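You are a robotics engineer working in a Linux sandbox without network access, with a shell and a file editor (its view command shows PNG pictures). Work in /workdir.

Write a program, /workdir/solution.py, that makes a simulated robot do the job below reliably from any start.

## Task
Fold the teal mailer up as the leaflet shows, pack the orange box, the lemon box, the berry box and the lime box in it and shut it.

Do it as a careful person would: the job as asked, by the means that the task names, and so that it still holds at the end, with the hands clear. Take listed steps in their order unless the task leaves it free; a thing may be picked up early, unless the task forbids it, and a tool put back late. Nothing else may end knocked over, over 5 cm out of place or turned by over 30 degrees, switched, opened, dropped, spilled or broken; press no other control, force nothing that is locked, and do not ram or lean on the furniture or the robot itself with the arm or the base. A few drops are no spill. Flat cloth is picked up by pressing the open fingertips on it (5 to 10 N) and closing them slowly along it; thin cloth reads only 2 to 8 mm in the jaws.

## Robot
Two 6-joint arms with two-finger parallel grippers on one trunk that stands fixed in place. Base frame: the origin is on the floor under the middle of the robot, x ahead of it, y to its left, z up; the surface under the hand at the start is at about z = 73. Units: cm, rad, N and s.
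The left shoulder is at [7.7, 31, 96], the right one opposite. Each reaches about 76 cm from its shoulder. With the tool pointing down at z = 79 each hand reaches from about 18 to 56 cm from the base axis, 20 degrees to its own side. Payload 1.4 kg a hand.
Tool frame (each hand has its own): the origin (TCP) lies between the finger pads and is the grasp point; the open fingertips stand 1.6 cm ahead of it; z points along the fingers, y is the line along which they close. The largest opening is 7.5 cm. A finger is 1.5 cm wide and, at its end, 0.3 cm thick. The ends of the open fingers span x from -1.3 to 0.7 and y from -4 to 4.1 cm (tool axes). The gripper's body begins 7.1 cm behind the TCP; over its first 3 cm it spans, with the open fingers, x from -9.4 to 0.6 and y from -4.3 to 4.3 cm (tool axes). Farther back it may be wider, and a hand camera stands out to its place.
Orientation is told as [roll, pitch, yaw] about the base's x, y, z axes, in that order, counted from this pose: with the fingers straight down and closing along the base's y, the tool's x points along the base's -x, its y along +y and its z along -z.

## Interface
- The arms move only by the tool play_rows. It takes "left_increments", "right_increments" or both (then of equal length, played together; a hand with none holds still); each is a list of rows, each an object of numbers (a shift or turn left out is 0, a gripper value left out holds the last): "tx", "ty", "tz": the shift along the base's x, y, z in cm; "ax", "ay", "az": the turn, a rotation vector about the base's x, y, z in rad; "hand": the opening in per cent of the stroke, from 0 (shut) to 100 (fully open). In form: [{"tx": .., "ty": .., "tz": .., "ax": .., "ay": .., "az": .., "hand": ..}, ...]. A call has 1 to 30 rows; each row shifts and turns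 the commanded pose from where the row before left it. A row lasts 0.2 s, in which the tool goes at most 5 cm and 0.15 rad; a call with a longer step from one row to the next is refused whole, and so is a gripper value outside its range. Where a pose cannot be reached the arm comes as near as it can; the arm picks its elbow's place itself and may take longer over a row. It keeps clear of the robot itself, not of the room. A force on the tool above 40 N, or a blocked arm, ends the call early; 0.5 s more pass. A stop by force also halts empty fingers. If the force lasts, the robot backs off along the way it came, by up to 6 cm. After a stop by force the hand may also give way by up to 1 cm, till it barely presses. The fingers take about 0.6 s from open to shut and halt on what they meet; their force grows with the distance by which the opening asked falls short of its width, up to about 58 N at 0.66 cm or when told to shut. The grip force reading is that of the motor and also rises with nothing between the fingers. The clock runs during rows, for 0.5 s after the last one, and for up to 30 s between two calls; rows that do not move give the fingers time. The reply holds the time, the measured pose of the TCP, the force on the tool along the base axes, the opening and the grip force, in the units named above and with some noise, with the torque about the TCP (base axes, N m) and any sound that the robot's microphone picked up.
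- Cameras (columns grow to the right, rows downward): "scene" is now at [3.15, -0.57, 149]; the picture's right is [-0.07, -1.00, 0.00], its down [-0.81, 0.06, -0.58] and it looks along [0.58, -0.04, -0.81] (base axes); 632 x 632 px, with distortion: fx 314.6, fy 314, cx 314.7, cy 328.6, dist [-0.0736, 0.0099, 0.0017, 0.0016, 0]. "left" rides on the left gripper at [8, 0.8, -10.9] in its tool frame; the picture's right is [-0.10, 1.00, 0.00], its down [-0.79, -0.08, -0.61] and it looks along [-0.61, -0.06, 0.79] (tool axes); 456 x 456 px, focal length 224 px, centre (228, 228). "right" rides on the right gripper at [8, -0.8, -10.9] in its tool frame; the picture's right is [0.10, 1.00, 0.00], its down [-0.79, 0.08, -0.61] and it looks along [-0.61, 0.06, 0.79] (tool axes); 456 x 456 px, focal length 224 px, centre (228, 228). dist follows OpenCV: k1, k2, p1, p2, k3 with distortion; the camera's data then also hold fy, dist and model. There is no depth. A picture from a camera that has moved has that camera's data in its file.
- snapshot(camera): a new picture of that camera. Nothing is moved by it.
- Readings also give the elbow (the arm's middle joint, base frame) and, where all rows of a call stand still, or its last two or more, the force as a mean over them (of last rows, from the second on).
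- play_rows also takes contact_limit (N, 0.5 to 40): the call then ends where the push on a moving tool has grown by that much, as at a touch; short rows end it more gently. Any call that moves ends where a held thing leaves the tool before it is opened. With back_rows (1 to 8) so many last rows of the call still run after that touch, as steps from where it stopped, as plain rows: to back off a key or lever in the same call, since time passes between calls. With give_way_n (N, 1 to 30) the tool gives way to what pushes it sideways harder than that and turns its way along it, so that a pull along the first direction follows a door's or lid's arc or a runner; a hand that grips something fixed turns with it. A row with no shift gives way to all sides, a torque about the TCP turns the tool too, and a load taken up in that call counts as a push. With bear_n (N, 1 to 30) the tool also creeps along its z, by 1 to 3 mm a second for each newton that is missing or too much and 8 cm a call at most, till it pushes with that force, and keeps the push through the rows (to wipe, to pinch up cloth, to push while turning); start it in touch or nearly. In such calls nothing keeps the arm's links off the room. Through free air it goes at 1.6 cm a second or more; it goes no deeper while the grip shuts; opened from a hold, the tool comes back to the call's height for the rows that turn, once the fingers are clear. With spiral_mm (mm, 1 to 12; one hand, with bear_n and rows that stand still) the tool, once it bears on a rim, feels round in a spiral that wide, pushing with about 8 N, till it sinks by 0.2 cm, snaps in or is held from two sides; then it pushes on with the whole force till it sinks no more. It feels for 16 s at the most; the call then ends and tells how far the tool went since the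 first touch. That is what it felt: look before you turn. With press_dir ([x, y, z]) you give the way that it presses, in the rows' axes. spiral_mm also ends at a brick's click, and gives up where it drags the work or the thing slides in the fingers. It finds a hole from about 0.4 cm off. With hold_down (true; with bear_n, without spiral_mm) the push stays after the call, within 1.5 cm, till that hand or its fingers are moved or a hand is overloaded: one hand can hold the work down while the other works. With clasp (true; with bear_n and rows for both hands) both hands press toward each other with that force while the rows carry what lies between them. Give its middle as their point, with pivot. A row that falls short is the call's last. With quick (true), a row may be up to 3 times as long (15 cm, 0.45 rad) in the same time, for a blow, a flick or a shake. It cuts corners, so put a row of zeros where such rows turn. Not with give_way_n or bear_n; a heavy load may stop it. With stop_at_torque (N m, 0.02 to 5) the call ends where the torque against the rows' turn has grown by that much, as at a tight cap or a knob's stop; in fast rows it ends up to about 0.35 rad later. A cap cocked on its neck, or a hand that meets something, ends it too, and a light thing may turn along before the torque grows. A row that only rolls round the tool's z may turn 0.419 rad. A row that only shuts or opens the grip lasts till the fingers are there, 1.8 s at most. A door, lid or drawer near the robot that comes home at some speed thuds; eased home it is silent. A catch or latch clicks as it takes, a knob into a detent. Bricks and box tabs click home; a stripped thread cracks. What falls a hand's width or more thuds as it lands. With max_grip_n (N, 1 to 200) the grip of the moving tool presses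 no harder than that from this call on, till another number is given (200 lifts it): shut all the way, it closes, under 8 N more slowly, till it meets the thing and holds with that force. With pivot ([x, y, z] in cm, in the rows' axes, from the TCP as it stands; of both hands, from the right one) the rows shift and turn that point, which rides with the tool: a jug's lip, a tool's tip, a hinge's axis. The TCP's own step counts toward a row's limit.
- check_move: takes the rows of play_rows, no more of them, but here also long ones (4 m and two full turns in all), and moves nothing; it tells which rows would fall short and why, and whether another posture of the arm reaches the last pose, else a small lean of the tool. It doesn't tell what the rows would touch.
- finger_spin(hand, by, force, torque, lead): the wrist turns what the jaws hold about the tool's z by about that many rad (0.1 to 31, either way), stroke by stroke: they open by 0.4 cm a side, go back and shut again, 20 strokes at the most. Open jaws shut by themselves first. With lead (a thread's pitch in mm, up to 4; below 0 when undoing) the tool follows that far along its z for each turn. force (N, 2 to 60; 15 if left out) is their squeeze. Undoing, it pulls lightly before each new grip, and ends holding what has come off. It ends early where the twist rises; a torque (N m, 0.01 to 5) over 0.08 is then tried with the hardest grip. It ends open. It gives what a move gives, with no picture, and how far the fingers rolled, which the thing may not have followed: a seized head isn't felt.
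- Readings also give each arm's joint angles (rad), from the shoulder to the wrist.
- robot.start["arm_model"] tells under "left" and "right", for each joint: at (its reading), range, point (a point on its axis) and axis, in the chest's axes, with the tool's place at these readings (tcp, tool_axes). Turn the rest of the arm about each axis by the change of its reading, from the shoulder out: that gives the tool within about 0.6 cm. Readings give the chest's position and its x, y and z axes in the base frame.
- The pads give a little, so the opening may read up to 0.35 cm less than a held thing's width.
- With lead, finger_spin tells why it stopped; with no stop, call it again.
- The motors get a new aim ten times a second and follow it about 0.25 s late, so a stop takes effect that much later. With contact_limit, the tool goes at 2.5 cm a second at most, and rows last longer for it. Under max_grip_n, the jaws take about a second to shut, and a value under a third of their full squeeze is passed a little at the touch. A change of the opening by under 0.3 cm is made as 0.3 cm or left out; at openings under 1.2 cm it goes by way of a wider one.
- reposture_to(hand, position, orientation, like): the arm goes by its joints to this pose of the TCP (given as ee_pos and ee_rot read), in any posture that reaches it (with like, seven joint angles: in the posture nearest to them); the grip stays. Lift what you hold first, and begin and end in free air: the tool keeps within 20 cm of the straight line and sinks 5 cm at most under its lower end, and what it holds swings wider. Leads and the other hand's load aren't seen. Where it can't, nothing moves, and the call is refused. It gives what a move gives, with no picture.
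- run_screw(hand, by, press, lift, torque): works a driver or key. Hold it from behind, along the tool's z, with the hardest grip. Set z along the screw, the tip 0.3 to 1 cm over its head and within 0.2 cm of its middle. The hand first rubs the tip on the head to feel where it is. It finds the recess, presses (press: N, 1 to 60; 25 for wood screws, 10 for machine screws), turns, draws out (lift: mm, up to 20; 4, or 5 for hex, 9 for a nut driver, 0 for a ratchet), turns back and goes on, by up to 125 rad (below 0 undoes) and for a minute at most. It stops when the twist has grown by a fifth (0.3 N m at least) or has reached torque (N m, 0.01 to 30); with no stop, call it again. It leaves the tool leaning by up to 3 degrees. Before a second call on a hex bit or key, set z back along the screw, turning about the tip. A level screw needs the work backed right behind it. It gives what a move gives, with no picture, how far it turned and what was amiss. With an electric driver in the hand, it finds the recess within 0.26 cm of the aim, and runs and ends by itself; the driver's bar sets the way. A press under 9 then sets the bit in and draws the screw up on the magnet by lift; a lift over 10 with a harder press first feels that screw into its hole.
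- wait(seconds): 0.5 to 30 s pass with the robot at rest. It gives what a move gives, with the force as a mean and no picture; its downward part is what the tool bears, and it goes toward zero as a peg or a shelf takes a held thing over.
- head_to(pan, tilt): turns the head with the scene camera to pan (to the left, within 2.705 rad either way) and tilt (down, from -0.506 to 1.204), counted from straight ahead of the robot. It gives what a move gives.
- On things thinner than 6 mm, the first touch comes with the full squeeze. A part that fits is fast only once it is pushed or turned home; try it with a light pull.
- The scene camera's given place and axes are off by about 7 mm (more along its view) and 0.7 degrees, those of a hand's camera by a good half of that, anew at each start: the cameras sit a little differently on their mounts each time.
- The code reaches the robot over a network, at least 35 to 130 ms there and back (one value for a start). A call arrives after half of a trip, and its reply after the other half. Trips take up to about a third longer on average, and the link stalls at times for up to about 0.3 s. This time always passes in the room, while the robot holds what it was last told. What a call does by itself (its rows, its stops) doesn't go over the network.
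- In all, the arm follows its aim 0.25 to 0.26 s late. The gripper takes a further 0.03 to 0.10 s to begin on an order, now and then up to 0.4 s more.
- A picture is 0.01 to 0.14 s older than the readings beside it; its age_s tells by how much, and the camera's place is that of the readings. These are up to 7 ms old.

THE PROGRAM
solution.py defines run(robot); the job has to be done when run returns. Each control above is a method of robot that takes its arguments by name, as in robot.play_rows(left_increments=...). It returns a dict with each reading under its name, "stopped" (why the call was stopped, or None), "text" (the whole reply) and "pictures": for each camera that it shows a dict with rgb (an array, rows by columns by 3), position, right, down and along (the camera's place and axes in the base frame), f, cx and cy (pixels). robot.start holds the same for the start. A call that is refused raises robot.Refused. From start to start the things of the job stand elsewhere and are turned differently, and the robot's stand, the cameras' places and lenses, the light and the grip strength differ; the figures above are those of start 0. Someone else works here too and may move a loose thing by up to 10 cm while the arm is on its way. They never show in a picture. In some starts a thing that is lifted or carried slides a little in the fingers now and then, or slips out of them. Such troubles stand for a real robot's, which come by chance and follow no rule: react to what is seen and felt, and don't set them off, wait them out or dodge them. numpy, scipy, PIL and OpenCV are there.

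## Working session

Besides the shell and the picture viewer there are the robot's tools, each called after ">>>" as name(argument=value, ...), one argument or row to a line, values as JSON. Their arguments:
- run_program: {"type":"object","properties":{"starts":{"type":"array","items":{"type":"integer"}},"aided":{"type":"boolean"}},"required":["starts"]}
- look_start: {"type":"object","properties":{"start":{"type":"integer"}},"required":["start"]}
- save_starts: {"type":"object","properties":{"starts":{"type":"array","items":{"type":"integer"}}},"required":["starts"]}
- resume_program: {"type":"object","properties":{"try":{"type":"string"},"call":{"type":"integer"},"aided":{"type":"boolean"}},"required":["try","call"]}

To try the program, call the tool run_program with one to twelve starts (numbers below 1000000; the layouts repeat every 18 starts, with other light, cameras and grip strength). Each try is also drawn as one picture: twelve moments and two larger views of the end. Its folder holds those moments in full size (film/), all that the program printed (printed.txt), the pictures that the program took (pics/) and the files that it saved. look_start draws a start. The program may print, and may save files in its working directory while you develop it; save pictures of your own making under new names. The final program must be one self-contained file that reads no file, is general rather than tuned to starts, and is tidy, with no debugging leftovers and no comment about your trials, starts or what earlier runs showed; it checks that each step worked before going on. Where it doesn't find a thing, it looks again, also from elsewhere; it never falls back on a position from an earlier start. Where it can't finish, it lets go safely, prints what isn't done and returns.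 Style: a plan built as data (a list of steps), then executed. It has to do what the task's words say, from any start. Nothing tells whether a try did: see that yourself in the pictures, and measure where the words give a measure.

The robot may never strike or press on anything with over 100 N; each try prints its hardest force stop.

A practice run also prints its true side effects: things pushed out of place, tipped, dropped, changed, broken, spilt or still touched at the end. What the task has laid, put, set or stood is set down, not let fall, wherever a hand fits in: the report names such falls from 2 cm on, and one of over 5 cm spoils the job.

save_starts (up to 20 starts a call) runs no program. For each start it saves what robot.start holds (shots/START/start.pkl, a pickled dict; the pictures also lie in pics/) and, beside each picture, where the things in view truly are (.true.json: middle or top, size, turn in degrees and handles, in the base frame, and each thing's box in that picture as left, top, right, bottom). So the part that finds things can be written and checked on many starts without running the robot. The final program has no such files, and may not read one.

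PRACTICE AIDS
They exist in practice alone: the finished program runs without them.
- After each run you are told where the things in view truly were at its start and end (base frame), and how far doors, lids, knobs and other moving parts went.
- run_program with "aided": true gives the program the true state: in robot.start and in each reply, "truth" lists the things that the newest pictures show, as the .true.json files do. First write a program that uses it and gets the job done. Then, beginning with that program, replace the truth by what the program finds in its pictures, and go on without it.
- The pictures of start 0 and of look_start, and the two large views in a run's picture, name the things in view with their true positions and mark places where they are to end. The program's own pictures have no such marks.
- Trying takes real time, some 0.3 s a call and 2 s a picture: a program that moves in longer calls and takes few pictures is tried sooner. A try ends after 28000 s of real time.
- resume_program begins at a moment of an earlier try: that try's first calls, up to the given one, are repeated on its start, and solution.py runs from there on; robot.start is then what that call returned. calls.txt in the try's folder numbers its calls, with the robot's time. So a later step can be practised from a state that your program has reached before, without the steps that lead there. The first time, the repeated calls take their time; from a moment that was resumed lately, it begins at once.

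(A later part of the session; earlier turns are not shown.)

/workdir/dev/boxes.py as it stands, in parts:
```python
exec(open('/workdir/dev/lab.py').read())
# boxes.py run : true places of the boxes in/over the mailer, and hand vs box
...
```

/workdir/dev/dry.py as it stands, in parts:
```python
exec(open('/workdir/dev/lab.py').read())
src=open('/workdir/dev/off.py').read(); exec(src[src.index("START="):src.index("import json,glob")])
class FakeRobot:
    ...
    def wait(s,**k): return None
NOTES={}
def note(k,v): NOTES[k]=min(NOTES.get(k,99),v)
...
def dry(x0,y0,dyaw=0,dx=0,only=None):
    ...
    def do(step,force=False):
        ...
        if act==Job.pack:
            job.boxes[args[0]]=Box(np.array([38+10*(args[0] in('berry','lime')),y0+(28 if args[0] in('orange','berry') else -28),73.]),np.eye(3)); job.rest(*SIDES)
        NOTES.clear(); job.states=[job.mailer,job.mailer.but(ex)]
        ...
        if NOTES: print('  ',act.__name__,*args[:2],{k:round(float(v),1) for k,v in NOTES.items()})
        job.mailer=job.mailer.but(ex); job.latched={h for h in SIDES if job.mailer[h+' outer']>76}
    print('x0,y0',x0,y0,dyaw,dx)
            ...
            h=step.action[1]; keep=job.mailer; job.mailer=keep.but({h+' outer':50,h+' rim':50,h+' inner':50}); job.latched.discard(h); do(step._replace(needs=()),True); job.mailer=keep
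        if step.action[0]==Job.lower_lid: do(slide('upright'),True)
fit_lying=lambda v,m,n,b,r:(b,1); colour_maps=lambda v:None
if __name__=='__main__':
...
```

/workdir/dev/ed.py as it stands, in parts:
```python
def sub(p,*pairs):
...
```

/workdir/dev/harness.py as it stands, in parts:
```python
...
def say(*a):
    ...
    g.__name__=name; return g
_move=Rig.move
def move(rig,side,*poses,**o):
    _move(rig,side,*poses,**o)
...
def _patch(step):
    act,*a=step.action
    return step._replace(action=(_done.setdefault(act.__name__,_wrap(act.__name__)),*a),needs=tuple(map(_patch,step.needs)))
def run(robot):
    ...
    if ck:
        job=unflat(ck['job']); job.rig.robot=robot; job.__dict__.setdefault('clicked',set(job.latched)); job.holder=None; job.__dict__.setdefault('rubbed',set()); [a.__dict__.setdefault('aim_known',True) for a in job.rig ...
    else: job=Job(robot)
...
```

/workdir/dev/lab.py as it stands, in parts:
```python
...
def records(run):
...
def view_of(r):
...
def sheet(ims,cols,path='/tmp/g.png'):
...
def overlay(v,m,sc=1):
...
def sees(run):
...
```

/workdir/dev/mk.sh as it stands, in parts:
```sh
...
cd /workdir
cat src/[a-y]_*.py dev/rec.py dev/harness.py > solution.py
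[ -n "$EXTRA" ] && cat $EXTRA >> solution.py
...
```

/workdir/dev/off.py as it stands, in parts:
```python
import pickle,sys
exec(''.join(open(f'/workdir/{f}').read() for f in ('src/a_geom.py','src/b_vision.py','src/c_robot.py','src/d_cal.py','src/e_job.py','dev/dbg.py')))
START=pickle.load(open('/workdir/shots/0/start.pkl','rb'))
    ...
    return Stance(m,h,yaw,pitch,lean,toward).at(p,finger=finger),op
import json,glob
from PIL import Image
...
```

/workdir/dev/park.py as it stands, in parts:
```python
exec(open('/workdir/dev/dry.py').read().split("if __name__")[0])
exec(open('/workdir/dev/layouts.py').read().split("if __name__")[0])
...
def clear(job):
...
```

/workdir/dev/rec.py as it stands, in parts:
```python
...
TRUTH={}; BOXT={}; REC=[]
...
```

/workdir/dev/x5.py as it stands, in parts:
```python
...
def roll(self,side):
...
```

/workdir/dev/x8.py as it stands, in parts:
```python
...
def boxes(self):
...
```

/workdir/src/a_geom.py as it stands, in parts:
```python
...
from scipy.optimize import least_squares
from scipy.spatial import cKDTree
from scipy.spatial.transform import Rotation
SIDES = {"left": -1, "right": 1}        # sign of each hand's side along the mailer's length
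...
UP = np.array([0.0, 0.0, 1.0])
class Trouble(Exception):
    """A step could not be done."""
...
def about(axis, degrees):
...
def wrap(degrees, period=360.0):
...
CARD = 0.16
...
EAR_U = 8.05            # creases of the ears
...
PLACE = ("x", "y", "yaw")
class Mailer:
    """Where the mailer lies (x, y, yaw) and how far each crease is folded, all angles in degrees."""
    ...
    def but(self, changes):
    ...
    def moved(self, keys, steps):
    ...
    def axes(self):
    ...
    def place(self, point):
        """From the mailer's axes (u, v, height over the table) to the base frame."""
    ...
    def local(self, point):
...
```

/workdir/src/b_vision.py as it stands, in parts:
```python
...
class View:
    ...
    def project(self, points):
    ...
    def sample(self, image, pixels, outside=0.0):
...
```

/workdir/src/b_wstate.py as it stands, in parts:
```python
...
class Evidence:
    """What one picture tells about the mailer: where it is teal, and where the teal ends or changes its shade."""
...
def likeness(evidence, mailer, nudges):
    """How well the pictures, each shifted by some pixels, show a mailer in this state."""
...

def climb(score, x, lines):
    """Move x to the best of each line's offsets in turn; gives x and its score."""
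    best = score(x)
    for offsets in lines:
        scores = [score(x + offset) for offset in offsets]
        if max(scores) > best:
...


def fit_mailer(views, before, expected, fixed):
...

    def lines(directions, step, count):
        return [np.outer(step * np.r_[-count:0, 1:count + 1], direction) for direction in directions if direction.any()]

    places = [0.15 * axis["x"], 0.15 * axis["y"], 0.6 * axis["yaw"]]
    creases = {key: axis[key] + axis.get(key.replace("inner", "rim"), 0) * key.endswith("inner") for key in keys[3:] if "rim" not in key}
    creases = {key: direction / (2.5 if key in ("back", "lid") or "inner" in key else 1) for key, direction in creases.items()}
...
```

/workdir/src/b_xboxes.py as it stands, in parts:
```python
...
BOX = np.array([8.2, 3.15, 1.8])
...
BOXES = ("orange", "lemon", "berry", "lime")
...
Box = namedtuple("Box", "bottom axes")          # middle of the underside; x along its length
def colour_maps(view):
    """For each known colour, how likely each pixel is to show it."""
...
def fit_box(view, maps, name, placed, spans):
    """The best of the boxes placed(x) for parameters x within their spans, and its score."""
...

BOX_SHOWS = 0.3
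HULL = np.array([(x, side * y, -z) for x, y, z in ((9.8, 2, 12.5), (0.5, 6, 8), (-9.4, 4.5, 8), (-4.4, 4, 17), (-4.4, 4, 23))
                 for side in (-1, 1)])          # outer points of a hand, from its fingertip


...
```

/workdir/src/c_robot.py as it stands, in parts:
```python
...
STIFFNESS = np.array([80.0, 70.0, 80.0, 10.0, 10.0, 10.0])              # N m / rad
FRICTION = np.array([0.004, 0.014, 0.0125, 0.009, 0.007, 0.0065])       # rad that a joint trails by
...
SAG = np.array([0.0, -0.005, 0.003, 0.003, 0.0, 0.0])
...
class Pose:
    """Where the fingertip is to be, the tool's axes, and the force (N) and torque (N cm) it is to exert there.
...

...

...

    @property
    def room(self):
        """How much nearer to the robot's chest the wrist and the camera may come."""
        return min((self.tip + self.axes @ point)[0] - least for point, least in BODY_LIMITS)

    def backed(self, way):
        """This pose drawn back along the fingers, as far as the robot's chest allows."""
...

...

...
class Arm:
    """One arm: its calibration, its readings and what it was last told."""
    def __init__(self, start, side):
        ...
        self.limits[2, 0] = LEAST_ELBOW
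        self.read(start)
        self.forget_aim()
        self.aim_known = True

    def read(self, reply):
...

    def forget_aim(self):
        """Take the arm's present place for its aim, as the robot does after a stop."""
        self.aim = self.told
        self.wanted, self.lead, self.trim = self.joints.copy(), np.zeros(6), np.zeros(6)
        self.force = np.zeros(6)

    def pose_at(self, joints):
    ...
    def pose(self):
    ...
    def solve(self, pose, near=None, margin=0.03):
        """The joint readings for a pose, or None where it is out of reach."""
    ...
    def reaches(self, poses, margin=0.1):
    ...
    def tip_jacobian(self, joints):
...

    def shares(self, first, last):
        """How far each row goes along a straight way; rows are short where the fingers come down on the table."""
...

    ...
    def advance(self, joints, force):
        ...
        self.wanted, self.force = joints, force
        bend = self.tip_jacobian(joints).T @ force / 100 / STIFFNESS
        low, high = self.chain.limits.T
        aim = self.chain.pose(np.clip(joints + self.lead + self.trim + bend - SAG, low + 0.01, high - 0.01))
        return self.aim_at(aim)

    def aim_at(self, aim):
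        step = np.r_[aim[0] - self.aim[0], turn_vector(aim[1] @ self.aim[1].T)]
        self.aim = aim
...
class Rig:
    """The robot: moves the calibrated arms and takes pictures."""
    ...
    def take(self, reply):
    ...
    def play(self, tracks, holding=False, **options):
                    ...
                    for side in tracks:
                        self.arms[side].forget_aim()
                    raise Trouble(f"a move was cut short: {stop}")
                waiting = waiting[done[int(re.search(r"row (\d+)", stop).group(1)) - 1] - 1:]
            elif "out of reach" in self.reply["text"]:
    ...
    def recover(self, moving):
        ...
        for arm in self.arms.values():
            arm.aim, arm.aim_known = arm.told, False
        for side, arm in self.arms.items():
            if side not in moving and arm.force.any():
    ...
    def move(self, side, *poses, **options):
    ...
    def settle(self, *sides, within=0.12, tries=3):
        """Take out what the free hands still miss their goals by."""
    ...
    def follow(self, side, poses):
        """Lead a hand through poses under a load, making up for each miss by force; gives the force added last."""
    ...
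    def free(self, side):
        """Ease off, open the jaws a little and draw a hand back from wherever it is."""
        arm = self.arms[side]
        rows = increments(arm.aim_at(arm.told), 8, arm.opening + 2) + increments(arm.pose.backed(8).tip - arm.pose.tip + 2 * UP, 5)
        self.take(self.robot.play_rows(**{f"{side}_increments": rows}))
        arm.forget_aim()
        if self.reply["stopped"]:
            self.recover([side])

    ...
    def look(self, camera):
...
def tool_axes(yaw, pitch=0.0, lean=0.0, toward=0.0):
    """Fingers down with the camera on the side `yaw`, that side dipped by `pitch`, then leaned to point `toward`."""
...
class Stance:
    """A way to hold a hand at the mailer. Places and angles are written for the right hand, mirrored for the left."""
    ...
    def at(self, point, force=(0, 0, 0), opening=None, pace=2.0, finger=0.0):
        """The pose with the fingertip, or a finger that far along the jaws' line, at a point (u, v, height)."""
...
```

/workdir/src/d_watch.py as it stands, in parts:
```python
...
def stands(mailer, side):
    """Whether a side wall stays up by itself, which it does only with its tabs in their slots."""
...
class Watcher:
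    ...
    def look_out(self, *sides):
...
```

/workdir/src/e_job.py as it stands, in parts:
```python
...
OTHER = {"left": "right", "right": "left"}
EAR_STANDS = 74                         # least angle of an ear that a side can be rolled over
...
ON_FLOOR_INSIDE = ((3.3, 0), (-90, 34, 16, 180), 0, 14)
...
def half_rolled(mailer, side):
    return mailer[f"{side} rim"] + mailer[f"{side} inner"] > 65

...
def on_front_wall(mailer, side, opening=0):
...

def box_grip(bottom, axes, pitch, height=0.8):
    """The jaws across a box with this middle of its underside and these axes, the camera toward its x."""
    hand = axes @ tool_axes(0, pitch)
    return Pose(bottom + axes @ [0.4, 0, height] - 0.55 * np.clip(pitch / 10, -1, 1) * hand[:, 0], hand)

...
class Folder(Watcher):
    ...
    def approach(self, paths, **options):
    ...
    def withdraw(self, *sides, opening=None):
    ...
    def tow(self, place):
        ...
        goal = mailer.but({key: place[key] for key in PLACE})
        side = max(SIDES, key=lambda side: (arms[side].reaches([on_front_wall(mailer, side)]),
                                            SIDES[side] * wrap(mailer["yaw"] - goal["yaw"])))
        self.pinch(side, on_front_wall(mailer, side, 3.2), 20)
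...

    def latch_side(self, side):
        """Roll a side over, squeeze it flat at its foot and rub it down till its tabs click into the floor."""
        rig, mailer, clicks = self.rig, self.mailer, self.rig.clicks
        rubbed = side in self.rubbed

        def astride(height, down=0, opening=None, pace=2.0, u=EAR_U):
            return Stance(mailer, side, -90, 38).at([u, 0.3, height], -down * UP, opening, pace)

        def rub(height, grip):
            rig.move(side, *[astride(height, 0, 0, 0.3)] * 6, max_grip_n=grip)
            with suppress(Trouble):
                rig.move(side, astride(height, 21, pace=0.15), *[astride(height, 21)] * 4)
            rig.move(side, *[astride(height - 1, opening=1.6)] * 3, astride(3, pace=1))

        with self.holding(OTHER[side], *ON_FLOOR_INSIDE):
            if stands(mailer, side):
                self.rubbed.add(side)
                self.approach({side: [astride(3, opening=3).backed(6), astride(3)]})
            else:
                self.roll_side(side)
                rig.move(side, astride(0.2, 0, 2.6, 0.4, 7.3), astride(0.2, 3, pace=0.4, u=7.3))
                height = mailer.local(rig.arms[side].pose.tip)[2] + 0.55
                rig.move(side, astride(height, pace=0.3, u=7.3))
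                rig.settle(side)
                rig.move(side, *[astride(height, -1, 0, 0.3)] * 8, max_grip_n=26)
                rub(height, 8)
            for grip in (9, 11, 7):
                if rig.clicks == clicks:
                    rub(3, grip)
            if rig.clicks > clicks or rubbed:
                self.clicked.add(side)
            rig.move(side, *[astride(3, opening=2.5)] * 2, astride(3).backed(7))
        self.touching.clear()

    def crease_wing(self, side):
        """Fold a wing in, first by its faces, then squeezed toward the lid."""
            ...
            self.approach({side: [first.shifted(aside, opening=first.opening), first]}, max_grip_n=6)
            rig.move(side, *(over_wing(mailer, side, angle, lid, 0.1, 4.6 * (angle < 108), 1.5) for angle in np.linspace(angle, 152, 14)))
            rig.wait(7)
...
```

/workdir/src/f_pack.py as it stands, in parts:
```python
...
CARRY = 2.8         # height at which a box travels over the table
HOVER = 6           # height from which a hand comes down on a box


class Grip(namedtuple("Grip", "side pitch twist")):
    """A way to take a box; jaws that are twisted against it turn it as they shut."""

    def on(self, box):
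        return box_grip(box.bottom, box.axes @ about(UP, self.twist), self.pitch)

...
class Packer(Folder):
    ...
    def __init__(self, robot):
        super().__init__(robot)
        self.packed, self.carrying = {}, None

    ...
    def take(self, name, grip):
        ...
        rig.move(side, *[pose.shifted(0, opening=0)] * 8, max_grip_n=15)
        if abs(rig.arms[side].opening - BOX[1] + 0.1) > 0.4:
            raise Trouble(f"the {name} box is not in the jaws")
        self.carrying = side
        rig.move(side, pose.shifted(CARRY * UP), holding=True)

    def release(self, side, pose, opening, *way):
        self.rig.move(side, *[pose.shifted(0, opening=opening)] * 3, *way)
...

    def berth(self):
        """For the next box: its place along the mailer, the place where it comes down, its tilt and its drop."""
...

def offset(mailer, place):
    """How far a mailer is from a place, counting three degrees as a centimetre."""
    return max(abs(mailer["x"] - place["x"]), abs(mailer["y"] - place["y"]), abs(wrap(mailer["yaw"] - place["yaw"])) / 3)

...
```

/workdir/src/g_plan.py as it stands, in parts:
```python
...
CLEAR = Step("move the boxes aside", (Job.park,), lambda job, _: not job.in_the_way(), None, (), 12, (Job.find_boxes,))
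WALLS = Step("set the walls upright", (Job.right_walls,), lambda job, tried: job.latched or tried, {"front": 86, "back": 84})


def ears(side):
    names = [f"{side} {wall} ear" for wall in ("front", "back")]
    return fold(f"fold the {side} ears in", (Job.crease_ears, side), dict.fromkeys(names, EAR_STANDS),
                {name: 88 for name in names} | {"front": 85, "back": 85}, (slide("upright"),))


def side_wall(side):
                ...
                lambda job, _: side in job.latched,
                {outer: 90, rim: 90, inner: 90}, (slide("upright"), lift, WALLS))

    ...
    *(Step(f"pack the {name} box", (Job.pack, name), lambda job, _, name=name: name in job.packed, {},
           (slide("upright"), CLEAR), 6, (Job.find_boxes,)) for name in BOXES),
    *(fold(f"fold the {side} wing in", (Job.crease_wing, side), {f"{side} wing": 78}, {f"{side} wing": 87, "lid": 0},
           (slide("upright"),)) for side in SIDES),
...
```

```bash
cd /workdir; cat > /tmp/a.py <<'E'
exec(open('/workdir/dev/lab.py').read())
def refit(view,mailer):
    ev=[Evidence(view)]
    def score(x): return likeness(ev,mailer.moved(PLACE,x),[np.zeros(2)])-((x/[.4,.6,2])**2).sum()
    D=np.diag([.1,.1,.4])
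    L=[np.outer(s*np.r_[-c:0,1:c+1],d) for s,c in ((2,4),(1,2),(.4,2)) for d in D[[1,0,2]]]
    x,_=climb(score,np.zeros(3),L); return mailer.moved(PLACE,x)
ims=[]
for run in ('127_start4','127_start12','127_start23'):
    R=[r for r in records(run) if r['run']==run]; S=list(sees(run))
    for r,o in zip(R,R[1:]):
        if r['tag'].startswith('pack') and r['camera']!='scene' and 2.9<r['tool'][r['camera']][2]<3.3:
            s=[s for s in S if s['n']>r['n']][0]; m=Mailer(s['before']); v=view_of(r); name=r['tag'][5:]
            tip,ax,_=r['tool'][r['camera']]
            hand=tool_axes(0,PITCH); baxes=ax@hand.T; bottom=tip-baxes@([0.4,0,.8]-.55*hand[:,0]); c=bottom+.9*baxes[:,2]
            t=o['truth']; tm=Mailer({k:t[k] for k in PLACE}); true=tm.local(o['boxes'][name][:3])
            m2=refit(v,m)
            vo=view_of(o); box=Box(bottom,baxes)
            fb,sc=fit_box(vo,colour_maps(vo),name,lambda x:Box(bottom+baxes@[x[0],0,x[1]],baxes@about([0,1,0],x[2])),[1.5,1,15])
            print(run[4:],r['n'],name,r['camera'][0],'err',(m.local(c)-true).round(1),'own cam',(m2.local(c)-true).round(1),'dyaw %.1f'%(m2['yaw']-m['yaw']),'other',(m.local(fb.bottom+.9*fb.axes[:,2])-true).round(1),'tilt %.0f sc %.2f'%(np.degrees(np.arcsin(fb.axes[2,0])),sc))
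            if len(ims)<12:
                ims.append(overlay(v,m2)[:330,60:390]); im=vo.rgb.copy()
                for z in (0,1.8):
                    P=np.array([[1,1,0],[1,-1,0],[-1,-1,0],[-1,1,0]])*BOX/2+[0,0,z]; cv2.polylines(im,[np.int32(vo.project(P@fb.axes.T+fb.bottom))],True,(255,0,0))
                ims.append(cv2.resize(im[100:300,130:330],(330,330))[::-1,::-1])
sheet(ims,4)
src=open('/workdir/dev/off.py').read(); exec(src[src.index("START="):src.index("import json,glob")])
m=Mailer(dict(x=41.9,y=2.2,yaw=-84.))
for side,p in (('right',Stance(m,'right',-90,38).at([8,.3,1.3],-21*UP)),('left',Stance(m,'left',-90,34,16,180).at([3.3,0,.15],-14*UP))):
    a=Arm(START,side); q=a.solve(p); bend=a.tip_jacobian(q).T@p.force/100/STIFFNESS
    for nm,d in (('fr',FRICTION*np.clip(bend/FRICTION,-1,1)),('fr-sag',FRICTION*np.clip(bend/FRICTION,-1,1)-SAG),('sag',SAG),('.1bend',.1*bend)): print(side,nm,((a.pose_at(q+d).tip-p.tip)@m.axes).round(2))
E
python3 /tmp/a.py
```

```text
start4 462 orange l err [-0.1 -0.2 -0. ] own cam [-0.  -0.2 -0. ] dyaw 0.0 other [-0.1  0.  -0.2] tilt 1 sc 0.41
start4 492 lemon r err [-0.3 -0.4 -0.4] own cam [-0.1 -0.1 -0.4] dyaw 0.2 other [-0.4 -0.2  0.1] tilt -0 sc 0.36
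start4 521 berry l err [-0.1  0.2  0.2] own cam [-0.   0.2  0.2] dyaw -0.3 other [-0.1  0.4 -0.1] tilt 1 sc 0.49
start4 552 lime r err [-0.2 -0.3  0.2] own cam [-0.  -0.2  0.2] dyaw -0.1 other [-0.2  0.1 -0.1] tilt -1 sc 0.53
start12 532 orange l err [0.4 0.2 0. ] own cam [0.1 0.3 0. ] dyaw 0.2 other [ 0.4 -0.   0.1] tilt 0 sc 0.22
start12 564 lemon r err [-0.2 -0.2 -0.3] own cam [-0.2  0.1 -0.3] dyaw 0.2 other [-0.3  0.1 -0. ] tilt -3 sc 0.32
start12 595 berry l err [ 0.3 -0.3  0.1] own cam [ 0.1 -0.   0.1] dyaw 0.2 other [0.3 0.1 0.1] tilt 1 sc 0.48
start12 622 lime r err [-0.2 -0.2 -0.2] own cam [-0.1 -0.  -0.2] dyaw 0.0 other [-0.2 -0.2 -0. ] tilt -2 sc 0.47
start23 479 orange l err [0.3 0.1 0.2] own cam [0.3 0.  0.2] dyaw -1.2 other [ 0.2  0.  -0.1] tilt 1 sc 0.32
start23 506 lemon r err [ 0.  -0.3  0.5] own cam [-0.3 -0.5  0.5] dyaw 0.6 other [ 0.1 -0.1 -0.1] tilt 1 sc 0.42
start23 537 berry l err [ 0.1 -0.2  0. ] own cam [ 0.1 -0.2  0. ] dyaw -0.4 other [ 0.1  0.3 -0.3] tilt -4 sc 0.51
start23 564 lime r err [ 0.2 -0.3 -0.1] own cam [-0.1 -0.5 -0.1] dyaw 0.8 other [ 0.2 -0.1 -0.1] tilt 1 sc 0.53
right fr [ 0.45 -0.95 -1.03]
right fr-sag [ 0.4  -0.87 -1.13]
right sag [ 0.05 -0.08  0.1 ]
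right .1bend [ 0.47 -0.97 -0.96]
left fr [-0.69 -0.86 -1.01]
left fr-sag [-0.64 -0.79 -1.1 ]
left sag [-0.06 -0.07  0.09]
left .1bend [-0.52 -0.59 -0.66]
```

View /tmp/g.png

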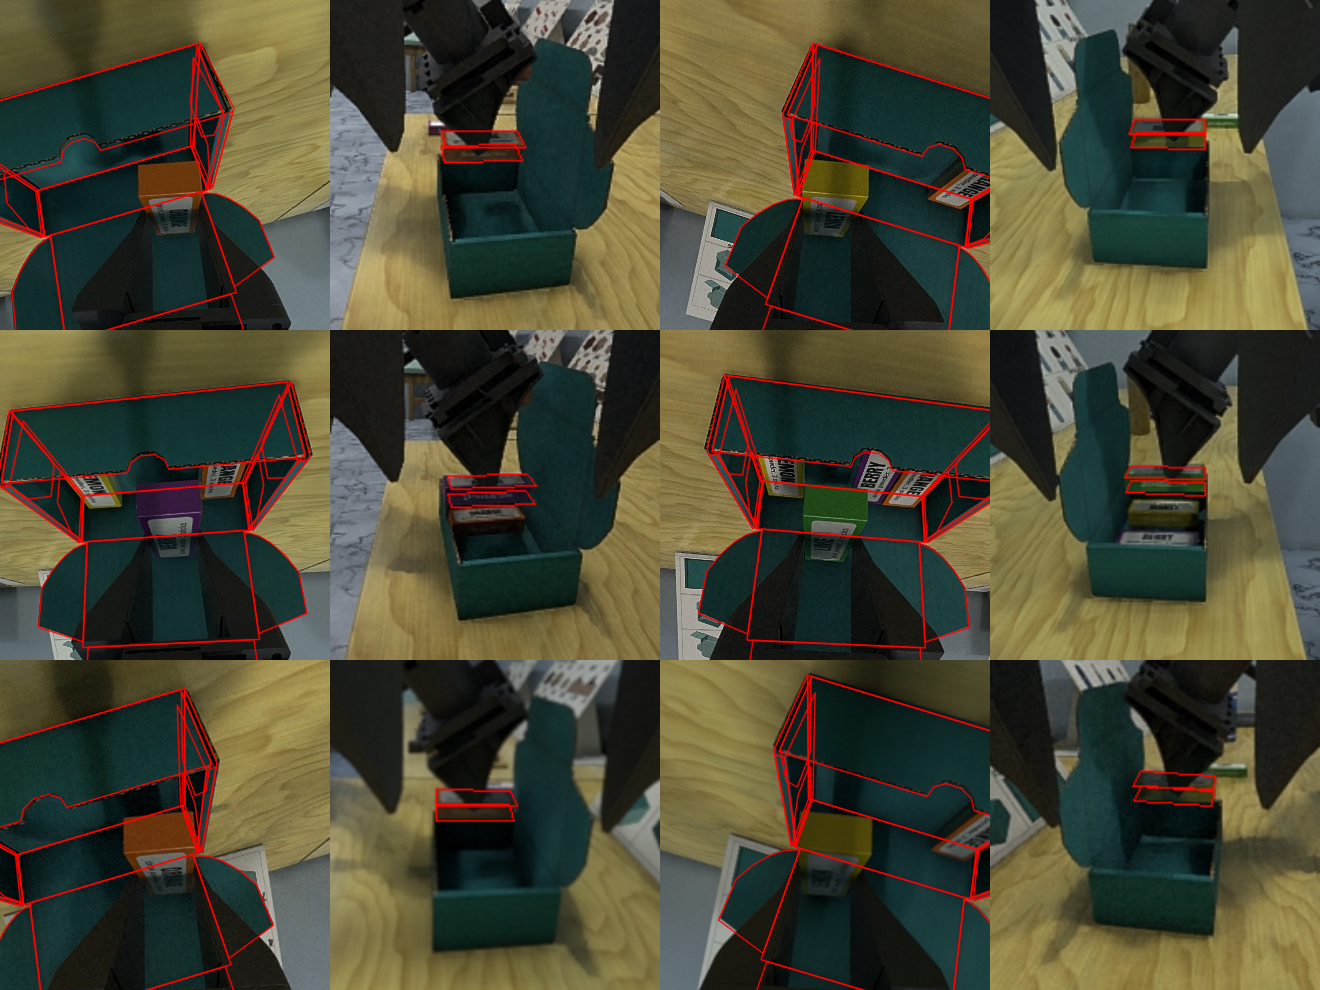

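```bash
cd /workdir; cat > /tmp/a.py <<'E'
exec(open('/workdir/dev/lab.py').read())
def boxes_in(view, mailer):
    us, vs = np.arange(-8, 8.01, 0.05), np.linspace(-2.3, 2.9, 14)
    grid = np.stack(np.broadcast_arrays(us[:, None], vs, CARD + BOX[2]), -1)
    pixels = view.project(mailer.place(grid))
    white = np.log(np.percentile(view.sample(view.smooth.min(2), pixels), 70, axis=1) + 8)
    bare = view.sample(view.cyan, pixels).mean(1)
    inner, outer = 17, 31
    score = np.minimum(*(np.roll(white, s * inner) - np.roll(white, s * outer) for s in (-1, 1)))
    total = sum(np.roll(white, s * inner) - np.roll(white, s * outer) for s in (-1, 1))
    teal=np.convolve(bare,np.ones(41)/41,'same')
    total=np.where((np.abs(us)<6.4)&(teal<0.22)&(score>0.03),total,0)
    found=[]
    while total.max()>0.2:
        k=total.argmax(); found.append((round(us[k],2),round(float(total[k]),2),round(float(score[k]),2),round(float(teal[k]),2))); total[np.abs(us-us[k])<2.7]=0
    return sorted(found),white,bare
ims=[]
for run in ('127_start4','127_start12','127_start23','097_start6'):
    S=list(sees(run))
    for s,nx in zip(S,S[1:]):
        if s['tag'].startswith('pack'):
            r=s['recs'][0]; v=view_of(r); m=Mailer(nx['before']); t=r['truth']; tm=Mailer({k:t[k] for k in PLACE})
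            f,w,b=boxes_in(v,m); true=sorted(round(tm.local(x[:3])[0],1) for x in r['boxes'].values() if abs(tm.local(x[:3])[0])<9)
            print(run,s['n'],[tuple(map(float,x)) for x in f],list(map(float,true)))
            im=np.full((160,321,3),255,np.uint8)
            for y,c in ((160-(w-2.5)*50,(0,0,0)),(130-b*100,(0,150,150))): cv2.polylines(im,[np.int32(np.c_[np.arange(321),y])],False,c)
            for u in true: cv2.line(im,(int(160+u*20),0),(int(160+u*20),30),(255,0,0))
            ims.append(im)
sheet(ims,4)
E
python3 /tmp/a.py
```

```text
127_start4 475 [(-5.2, 1.09, 0.48, 0.07)] [-5.1]
127_start4 506 [(-5.2, 1.1, 0.47, 0.07), (6.05, 1.15, 0.03, 0.01)] [-5.1, 5.5]
127_start4 535 [(-5.25, 1.08, 0.44, 0.06), (-1.75, 1.45, 0.56, 0.11), (6.05, 1.21, 0.06, 0.02)] [-5.2, -1.8, 5.5]
127_start4 565 [(-5.2, 1.1, 0.49, 0.06), (-1.8, 1.5, 0.61, 0.1), (1.6, 1.64, 0.8, 0.13), (5.95, 1.21, 0.17, 0.04)] [-5.2, -1.8, 1.6, 5.5]
127_start12 547 [(-5.15, 1.21, 0.55, -0.09)] [-5.3]
127_start12 579 [(-5.3, 1.15, 0.54, -0.09), (6.1, 1.52, 0.1, -0.19)] [-5.3, 5.5]
127_start12 607 [(-5.25, 1.35, 0.55, -0.09), (-1.8, 1.76, 0.81, -0.01), (6.0, 1.39, 0.2, -0.11)] [-5.3, -1.8, 5.7]
127_start12 634 [(-5.25, 1.36, 0.57, -0.09), (-1.8, 1.8, 0.84, -0.01), (1.9, 1.76, 0.65, -0.02), (6.0, 1.41, 0.23, -0.11)] [-5.3, -1.8, 1.8, 5.7]
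127_start23 492 [(-5.9, 1.71, 0.46, -0.22)] [-5.8]
127_start23 520 [(-5.9, 1.77, 0.48, -0.22), (4.75, 1.51, 0.72, -0.2)] [-5.8, 4.8]
127_start23 547 [(-5.9, 1.7, 0.46, -0.21), (-2.1, 2.05, 0.99, -0.13), (4.85, 1.61, 0.77, -0.2)] [-5.8, -2.2, 4.8]
127_start23 577 [(-5.9, 1.84, 0.72, -0.21), (-2.3, 1.96, 0.85, -0.13), (1.05, 1.93, 0.92, -0.14), (4.75, 1.66, 0.56, -0.21)] [-6.0, -2.4, 1.0, 4.8]
097_start6 555 [(-5.15, 1.34, 0.64, -0.16)] [-5.1]
097_start6 581 [(-5.15, 1.34, 0.63, -0.16), (5.5, 1.19, 0.5, -0.17)] [-5.1, 5.6]
097_start6 623 [(-5.3, 1.23, 0.58, -0.15), (-2.0, 1.56, 0.74, -0.1), (5.55, 1.21, 0.5, -0.17)] [-5.3, -2.0, 5.5]
097_start6 651 [(-5.35, 1.21, 0.51, -0.16), (-1.95, 1.62, 0.78, -0.1), (1.75, 1.72, 0.84, -0.1), (5.35, 1.4, 0.52, -0.17)] [-5.3, -2.0, 1.6, 5.5]
```

View /tmp/g.png

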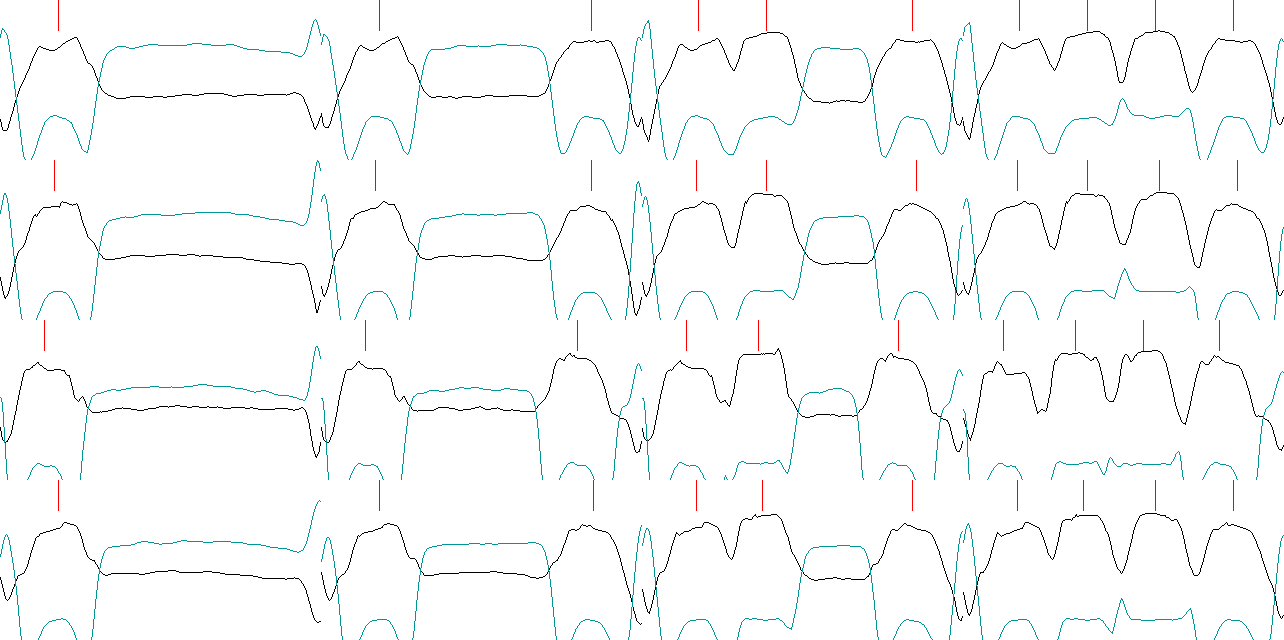

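```bash
cd /workdir; cat > /tmp/e.py <<'E'
exec(open('/workdir/dev/ed.py').read())
sub('src/b_xboxes.py',
("""

BOX_SHOWS = 0.3
""",'''

def boxes_in(view, mailer):
    """The places along the open mailer of the boxes that lie across its floor, told by their labels."""
    us, vs = np.arange(-8, 8.01, 0.05), np.linspace(-2.3, 2.9, 14)
    pixels = view.project(mailer.place(np.stack(np.broadcast_arrays(us[:, None], vs, CARD + BOX[2]), -1)))
    white, teal = (np.convolve(profile, np.ones(47) / 47, "same") for profile in (
        np.percentile(view.sample(view.smooth.min(2), pixels), 70, axis=1), view.sample(view.cyan, pixels).mean(1)))
    peaks = find_peaks(white, distance=52)[0]
    return [us[k] for k in peaks if teal[k] < 0.27 and abs(us[k]) < 6.5]


BOX_SHOWS = 0.3
'''))
sub('src/a_geom.py',("from scipy.spatial import cKDTree","from scipy.signal import find_peaks\nfrom scipy.spatial import cKDTree"))
s=open('/workdir/src/b_wstate.py').read()
s+='''

def refit_place(view, mailer):
    """The mailer's place as one camera has it, which a hand can go by with no error of its own calibration."""
    evidence, steps = [Evidence(view)], np.diag([0.1, 0.1, 0.4])[[1, 0, 2]]

    def score(x):
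        return likeness(evidence, mailer.moved(PLACE, x), [np.zeros(2)]) - ((x / [0.4, 0.6, 2]) ** 2).sum()

    return mailer.moved(PLACE, climb(score, np.zeros(3), lines(steps, 2, 4) + lines(steps, 1, 2) + lines(steps, 0.4, 2))[0])
'''
open('/workdir/src/b_wstate.py','w').write(s)
sub('src/b_wstate.py',
("""    def lines(directions, step, count):
        return [np.outer(step * np.r_[-count:0, 1:count + 1], direction) for direction in directions if direction.any()]

""",""),
("def climb(score, x, lines):","""def lines(directions, step, count):
    return [np.outer(step * np.r_[-count:0, 1:count + 1], direction) for direction in directions if direction.any()]


def climb(score, x, tries):"""),
("    for offsets in lines:\n","    for offsets in tries:\n"))
sub('src/c_robot.py',
("""    def aim_at(self, aim):
""","""    def guess_aim(self):
        \"\"\"Where the robot aims after a stop: at the arm's place, less what a push has sprung back by since.\"\"\"
        sprung = 0.55 * np.clip(self.bend, -FRICTION, FRICTION)
        self.aim, self.aim_known = self.chain.pose(self.joints + sprung), False

    def aim_at(self, aim):
"""),
("""        bend = self.tip_jacobian(joints).T @ force / 100 / STIFFNESS
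""",""),
("self.lead + self.trim + bend - SAG","self.lead + self.trim + self.bend - SAG"),
("""    def shares(self, first, last):""","""    @property
    def bend(self):
        \"\"\"By how much the joints give way to the force that the arm is to exert.\"\"\"
        return self.tip_jacobian(self.wanted).T @ self.force / 100 / STIFFNESS

    def shares(self, first, last):"""),
("            arm.aim, arm.aim_known = arm.told, False\n","            arm.guess_aim()\n"),
("""        self.read(start)
        self.forget_aim()
        self.aim_known = True
""","""        self.read(start)
        self.rest_here()
        self.aim, self.aim_known = self.told, True
"""),
("""    def forget_aim(self):
        \"\"\"Take the arm's present place for its aim, as the robot does after a stop.\"\"\"
        self.aim = self.told
""","""    def rest_here(self):
        \"\"\"Give up the arm's goal for its present place.\"\"\"
"""),
("""                        self.arms[side].forget_aim()
""","""                        self.arms[side].rest_here()
"""),
("""        self.take(self.robot.play_rows(**{f"{side}_increments": rows}))
        arm.forget_aim()
""","""        self.take(self.robot.play_rows(**{f"{side}_increments": rows}))
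        arm.rest_here()
        arm.guess_aim()
"""),
("""        self.arms[side].forget_aim()
        self.arms[side].aim_known = True
""","""        arm = self.arms[side]
        arm.rest_here()
        arm.aim, arm.aim_known = arm.told, True
"""),
)
s=open('/workdir/src/e_job.py').read()
a=s.index("    def latch_side("); b=s.index("    def crease_wing(")
s=s[:a]+'''    def latch_side(self, side):
        """Roll a side over, squeeze it flat at its foot and rub it down till its tabs click into the floor."""
        rig, mailer, clicks = self.rig, self.mailer, self.rig.clicks
        stance, rubbed = Stance(mailer, side, -90, 38), side in self.rubbed

        def astride(height, down=0, opening=None, pace=0.3, inward=0.0):
            return stance.at([EAR_U - inward, 0.3, height], -down * UP, opening, pace)

        with self.holding(OTHER[side], *ON_FLOOR_INSIDE):
            if stands(mailer, side):
                self.rubbed.add(side)
                self.approach({side: [astride(5, opening=3.5).backed(6), astride(3, pace=2, inward=0.3)]})
            else:
                self.roll_side(side)
            rig.move(side, astride(0.2, 0, 2.6, 0.4, 0.75), astride(0.2, 3, None, 0.4, 0.75))
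            height = np.clip(mailer.local(rig.arms[side].pose.tip)[2], -0.3, 0.6) + 0.65
            for grip in (7, 5.5, 8.5, 4.5):
                rig.move(side, astride(height, inward=0.75))
                rig.settle(side)
                rig.move(side, *[astride(height, -1, 0)] * 8, max_grip_n=26)
                rig.move(side, *[astride(height, 0, 0)] * 6, max_grip_n=grip)
                with suppress(Trouble):
                    rig.move(side, *[astride(height, 21)] * 5)
                rig.move(side, astride(height - 0.5), *[astride(height - 0.5, opening=2.4, inward=0.6)] * 2)
                if rig.clicks > clicks:
                    break
            if rig.clicks > clicks or rubbed:
                self.clicked.add(side)
            rig.move(side, astride(3, pace=1), astride(3).backed(7))
        self.touching.clear()

'''+s[b:]
open('/workdir/src/e_job.py','w').write(s)
sub('src/e_job.py',
("""(arms[side].reaches([on_front_wall(mailer, side)]),
""","""(arms[side].reaches([on_front_wall(mailer, side)]), not half_rolled(mailer, side),
"""),
("""    return mailer[f"{side} rim"] + mailer[f"{side} inner"] > 65""","""    return mailer[f"{side} rim"] + mailer[f"{side} inner"] > 65 and not stands(mailer, side)"""),
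("np.linspace(angle, 152, 14)","np.linspace(angle, 148, 14)"),
("""    return Pose(bottom + axes @ [0.4, 0, height] - 0.55 * np.clip(pitch / 10, -1, 1) * hand[:, 0], hand)""",
"""    return Pose(box.bottom + box.axes @ [0.4, 0, 0.8] - 0.55 * np.clip(pitch / 10, -1, 1) * hand[:, 0], hand)"""),
('''def box_grip(bottom, axes, pitch, height=0.8):
    """The jaws across a box with this middle of its underside and these axes, the camera toward its x."""
    hand = axes @ tool_axes(0, pitch)
''','''def box_grip(box, pitch):
    """The jaws across a box, the camera toward its x."""
    hand = box.axes @ tool_axes(0, pitch)
'''))
s=open('/workdir/src/f_pack.py').read()
a=s.index("    def berth("); b=s.index("\n\ndef offset(")
s=s[:a]+'''    def hold_on(self, name, side, box):
        """How a box that should be in this place sits in the jaws: its bottom and axes in the tool's frame."""
        view, hand = self.rig.look(OTHER[side]), self.rig.arms[side].pose
        seen, score = fit_box(view, colour_maps(view), name, lambda x: Box(
            box.bottom + box.axes @ [x[0], 0, x[1]], box.axes @ about([0, 1, 0], x[2])), [1.5, 1, 15])
        box = seen if score > 0.18 else box
        return (box.bottom - hand.tip) @ hand.axes, hand.axes.T @ box.axes

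    def pack(self, name):
        """Take a box, bring it down into the mailer beside the row of packed ones, and close the row up with it."""
        if name not in self.boxes:
            raise Trouble(f"the {name} box does not show")
        rig, mailer, grip = self.rig, self.mailer, next(self.grips(self.boxes[name]))
        side, (u, entry, tilt, drop) = grip.side, BERTHS[len(self.row)]
        arm, sign, edge = rig.arms[side], SIDES[side], np.sign(tilt) * BOX[1] / 2
        held = Grip(side, PITCH, 0).on(Box(np.zeros(3), np.eye(3)))
        offset, attitude = -held.tip @ held.axes, held.axes.T

        def over(u, v, height, pace=2.0):
            axes = mailer.axes @ about([0, 1, 0], -tilt) @ about(UP, -90)
            bottom, hand = mailer.place([u - edge, v + 0.2, CARD + height]) + edge * axes[:, 1], axes @ attitude.T
            return Pose(bottom - hand @ offset, hand, pace=pace)

        self.take(name, grip)
        self.look_out(OTHER[side])
        rig.move(side, *level_way(arm, over(19 * sign, -1.5, CARRY)), over(14 * sign, -1.5, 6.4), over(entry, -1, 6.4, 3), holding=True)
        self.check_hold()
        mailer = refit_place(rig.look(side), mailer)
        offset, attitude = self.hold_on(name, side, Box(arm.pose.tip + arm.pose.axes @ offset, arm.pose.axes @ attitude))
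        rig.move(side, over(entry, 0, 5.5), over(entry, 0, 2.4), holding=True)
        rig.settle(side)
        rig.move(side, over(entry, 0, 1.1, 0.5), over(u, 0, 1.1, 0.4), holding=True)
        rig.settle(side)
        rig.move(side, over(u, 0, drop, 0.4), holding=True)
        self.release(side, over(u, 0, drop), 3.7, over(u - tilt / 28, 0, drop + 2.5, 1), over(u - tilt / 28, -2, drop + 7))

    def look_inside(self):
        """See how the boxes lie in the mailer; they have been packed in their order."""
        self.row = boxes_in(self.scene, self.mailer)[:len(BOXES)]
        self.packed = BOXES[:len(self.row)]

    def stray(self):
        """The packed box that leaves too little room for a wing or the next box, and where it belongs; or None."""
        if self.row and self.row[0] < -WING_ROOM:
            return self.row[0], BERTHS[0][0] + 0.2
        if self.row and self.row[-1] > (WING_ROOM if len(self.row) == len(BOXES) else BERTHS[len(self.row)][1] - BOX[1] - 0.4):
            return self.row[-1], BERTHS[len(self.row) - 1][0]
        return None

    def close_row(self):
        """Draw a packed box to its place with a fingertip on its top."""
        first, last = self.stray()
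        side = "left" if first < 0 else "right"
        stance, top = Stance(self.mailer, side, -90, PITCH), CARD + BOX[2]
        first, last = first * SIDES[side], (last + 0.3 * np.sign(last - first)) * SIDES[side]
        with self.gripping(OTHER[side]):
            self.approach({side: [stance.at([first, 0.2, 5], opening=0).backed(6), stance.at([first, 0.2, top + 1])]})
            self.rig.move(side, stance.at([first, 0.2, top], -4 * UP, pace=0.4))
            self.rig.follow(side, [stance.at([u, 0.2, top], -4 * UP, pace=0.4) for u in np.linspace(first, last, 4)[1:]])
            self.withdraw(side)
'''+s[b:]
open('/workdir/src/f_pack.py','w').write(s)
sub('src/f_pack.py',
("""HOVER = 6           # height from which a hand comes down on a box
""","""HOVER = 6           # height from which a hand comes down on a box
WING_ROOM = 5.6     # a packed box farther than this from the middle is in a wing's way

# For each box in turn: its place along the mailer, the place where it comes down, its tilt, and its drop,
# which keeps the finger clear of its neighbour.
BERTHS = [(-5.05, -4.6, -13, 0), (-1.8, 0.2, 0, 1.1), (1.4, 3.1, 0, 1.1), (4.85, 5.45, 13, 0.9)]
"""),
("return box_grip(box.bottom, box.axes @ about(UP, self.twist), self.pitch)","return box_grip(Box(box.bottom, box.axes @ about(UP, self.twist)), self.pitch)"),
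("self.packed, self.carrying = {}, None","self.row, self.packed, self.carrying = [], (), None"),
("""        if abs(rig.arms[side].opening - BOX[1] + 0.1) > 0.4:
            raise Trouble(f"the {name} box is not in the jaws")
        self.carrying = side
""","""        self.carrying = side
        self.check_hold()
"""),
("""    def release(self, side""","""    def check_hold(self):
        if abs(self.rig.arms[self.carrying].opening - BOX[1] + 0.1) > 0.4:
            self.carrying = None
            raise Trouble("the box is not in the jaws")

    def release(self, side"""),
)
sub('src/g_plan.py',
("""(slide("upright"), CLEAR), 6, (Job.find_boxes,)) for name in BOXES),
""","""(slide("upright"), ROW, CLEAR), 6, (Job.look_inside, Job.find_boxes)) for name in BOXES),
    ROW,
"""),
("""WALLS = Step(""","""ROW = Step("close up the packed boxes", (Job.close_row,), lambda job, tried: tried > 2 or not job.stray(), {}, (), 4, (Job.look_inside,))
WALLS = Step("""),
("""{outer: 90, rim: 90, inner: 90}, (slide("upright"), lift, WALLS))""","""{outer: 90, rim: 90, inner: 90}, (slide("upright"), ears(side, 8), lift, WALLS), 5)"""),
("def ears(side):","def ears(side, slack=0):"),
("""    return fold(f"fold the {side} ears in", (Job.crease_ears, side), dict.fromkeys(names, EAR_STANDS),
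                {name: 88 for name in names} | {"front": 85, "back": 85}, (slide("upright"),))
""","""    stand = at_least(dict.fromkeys(names, EAR_STANDS - slack), 2)
    return Step(f"fold the {side} ears in", (Job.crease_ears, side),
                lambda job, tried: job.mailer[f"{side} outer"] > 20 or stand(job, tried),
                dict.fromkeys(names, 88) | {"front": 85, "back": 85}, (slide("upright"),))
"""),
)
sub('dev/harness.py',("job.holder=None;","job.holder=None; job.__dict__.setdefault('row',[]); job.packed=tuple(job.packed);"),
("_move=Rig.move\n","""_li=Job.look_inside
def li(job):
    _li(job); m=Mailer({k:TRUTH[k] for k in PLACE}) if TRUTH else None
    say('     row',np.round(job.row,1),'true',*[np.r_[m.local(b[:3]),wrap(b[3]-m['yaw']-90,180),b[4]].round(1) for b in BOXT.values() if abs(m.local(b[:3])[0])<9] if m else '')
_move=Rig.move
"""),
("needs=tuple(map(_patch,step.needs)))","needs=tuple(map(_patch,step.needs)),then=tuple(li if f is _li else f for f in step.then))"))
sub('dev/dry.py',("fit_lying=lambda","refit_place=lambda v,m:m; fit_box=lambda v,m,n,p,s:(p(np.zeros(3)),1)\nfit_lying=lambda"),
("        job.mailer=job.mailer.but(ex); job.latched","        if act==Job.pack: job.row=job.row+[BERTHS[len(job.row)][0]]; job.packed=BOXES[:len(job.row)]\n        job.mailer=job.mailer.but(ex); job.latched"),
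("        if step.action[0]==Job.lower_lid:","""        if step is ROW:
            for row in ([-6],[-5,0],[-5,-2,3],[-5,-2,1,6]): job.row=row; job.mode=''; do(ROW)
        if step.action[0]==Job.lower_lid:"""),
("""(28 if args[0] in('orange','berry') else -28)""","""FLIP*(28 if args[0] in('orange','berry') else -28)"""),("NOTES={}","import os; FLIP=int(os.environ.get('FLIP',1)); NOTES={}"))
E
python3 /tmp/e.py && python3 dev/dry.py "35.5,0 41,-3,4,1 41,2,-4,-1" pack close_row latch_side 2>&1 | cut -c1-220; FLIP=-1 python3 dev/dry.py "35.5,-5 41,2" pack 2>&1 | cut -c1-220
cat > /tmp/a.py <<'E'
exec(open('/workdir/dev/lab.py').read())
for run in ('127_start4','127_start12','127_start23','097_start6'):
    S=list(sees(run))
    for s,nx in zip(S,S[1:]):
        if s['tag'].startswith(('pack','latch_side left')):
            r=s['recs'][0]; v=view_of(r); m=Mailer(nx['before']); t=r['truth']; tm=Mailer({k:t[k] for k in PLACE})
            print(run,s['n'],np.round(boxes_in(v,m),1),np.round(sorted(tm.local(x[:3])[0] for x in r['boxes'].values() if abs(tm.local(x[:3])[0])<9),1))
E
python3 /tmp/a.py
```

```text
x0,y0 35.5 0.0 0 0
   close_row {'r.body': -0.0, 'hands': 2.5, 'hands~': 2.3}
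   close_row {'l.body': -0.0, 'hands~': 0.1, 'hands': 0.1}
   close_row {'l.body': -0.0, 'hands~': 0.4, 'hands': 0.4}
   close_row {'l.body': -0.0, 'hands': 2.6, 'hands~': 2.7}
x0,y0 41.0 -3.0 4.0 1.0
   close_row {'r.body': -0.0, 'hands': 2.3, 'hands~': 2.8}
   close_row {'l.body': -0.0, 'hands~': 0.0, 'hands': 0.1}
   close_row {'l.body': -0.0, 'hands~': 0.5, 'hands': 0.4}
   close_row {'l.body': -0.0, 'hands': 2.5, 'hands~': 2.6}
x0,y0 41.0 2.0 -4.0 -1.0
   close_row {'r.body': -0.0, 'hands': 2.1, 'hands~': 2.1}
   close_row {'l.body': -0.0, 'hands~': 0.1, 'hands': 0.1}
   close_row {'l.body': -0.0, 'hands~': 0.6, 'hands': 0.4}
   close_row {'l.body': -0.0, 'hands': 3.0, 'hands~': 3.0}
x0,y0 35.5 -5.0 0 0
x0,y0 41.0 2.0 0 0
127_start4 452 [] []
127_start4 475 [-5.1] [-5.1]
127_start4 506 [-5.1  5.5] [-5.1  5.5]
127_start4 535 [-5.1 -1.8  5.5] [-5.2 -1.8  5.5]
127_start4 565 [-5.1 -1.8  1.6  5.5] [-5.2 -1.8  1.6  5.5]
127_start12 504 [] []
127_start12 547 [-5.2] [-5.3]
127_start12 579 [-5.2  5.4] [-5.3  5.5]
127_start12 607 [-5.3 -1.8  5.5] [-5.3 -1.8  5.7]
127_start12 634 [-5.3 -1.8  1.7  5.6] [-5.3 -1.8  1.8  5.7]
127_start23 465 [] []
127_start23 492 [-5.7] [-5.8]
127_start23 520 [-5.7  4.7] [-5.8  4.8]
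127_start23 547 [-5.7 -2.1  4.7] [-5.8 -2.2  4.8]
127_start23 577 [-5.9 -2.3  1.   4.8] [-6.  -2.4  1.   4.8]
097_start6 530 [] []
097_start6 555 [-5.1] [-5.1]
097_start6 581 [-5.1  5.4] [-5.1  5.6]
097_start6 623 [-5.2 -2.   5.4] [-5.3 -2.   5.5]
097_start6 651 [-5.2 -2.   1.7  5.4] [-5.3 -2.   1.6  5.5]
```

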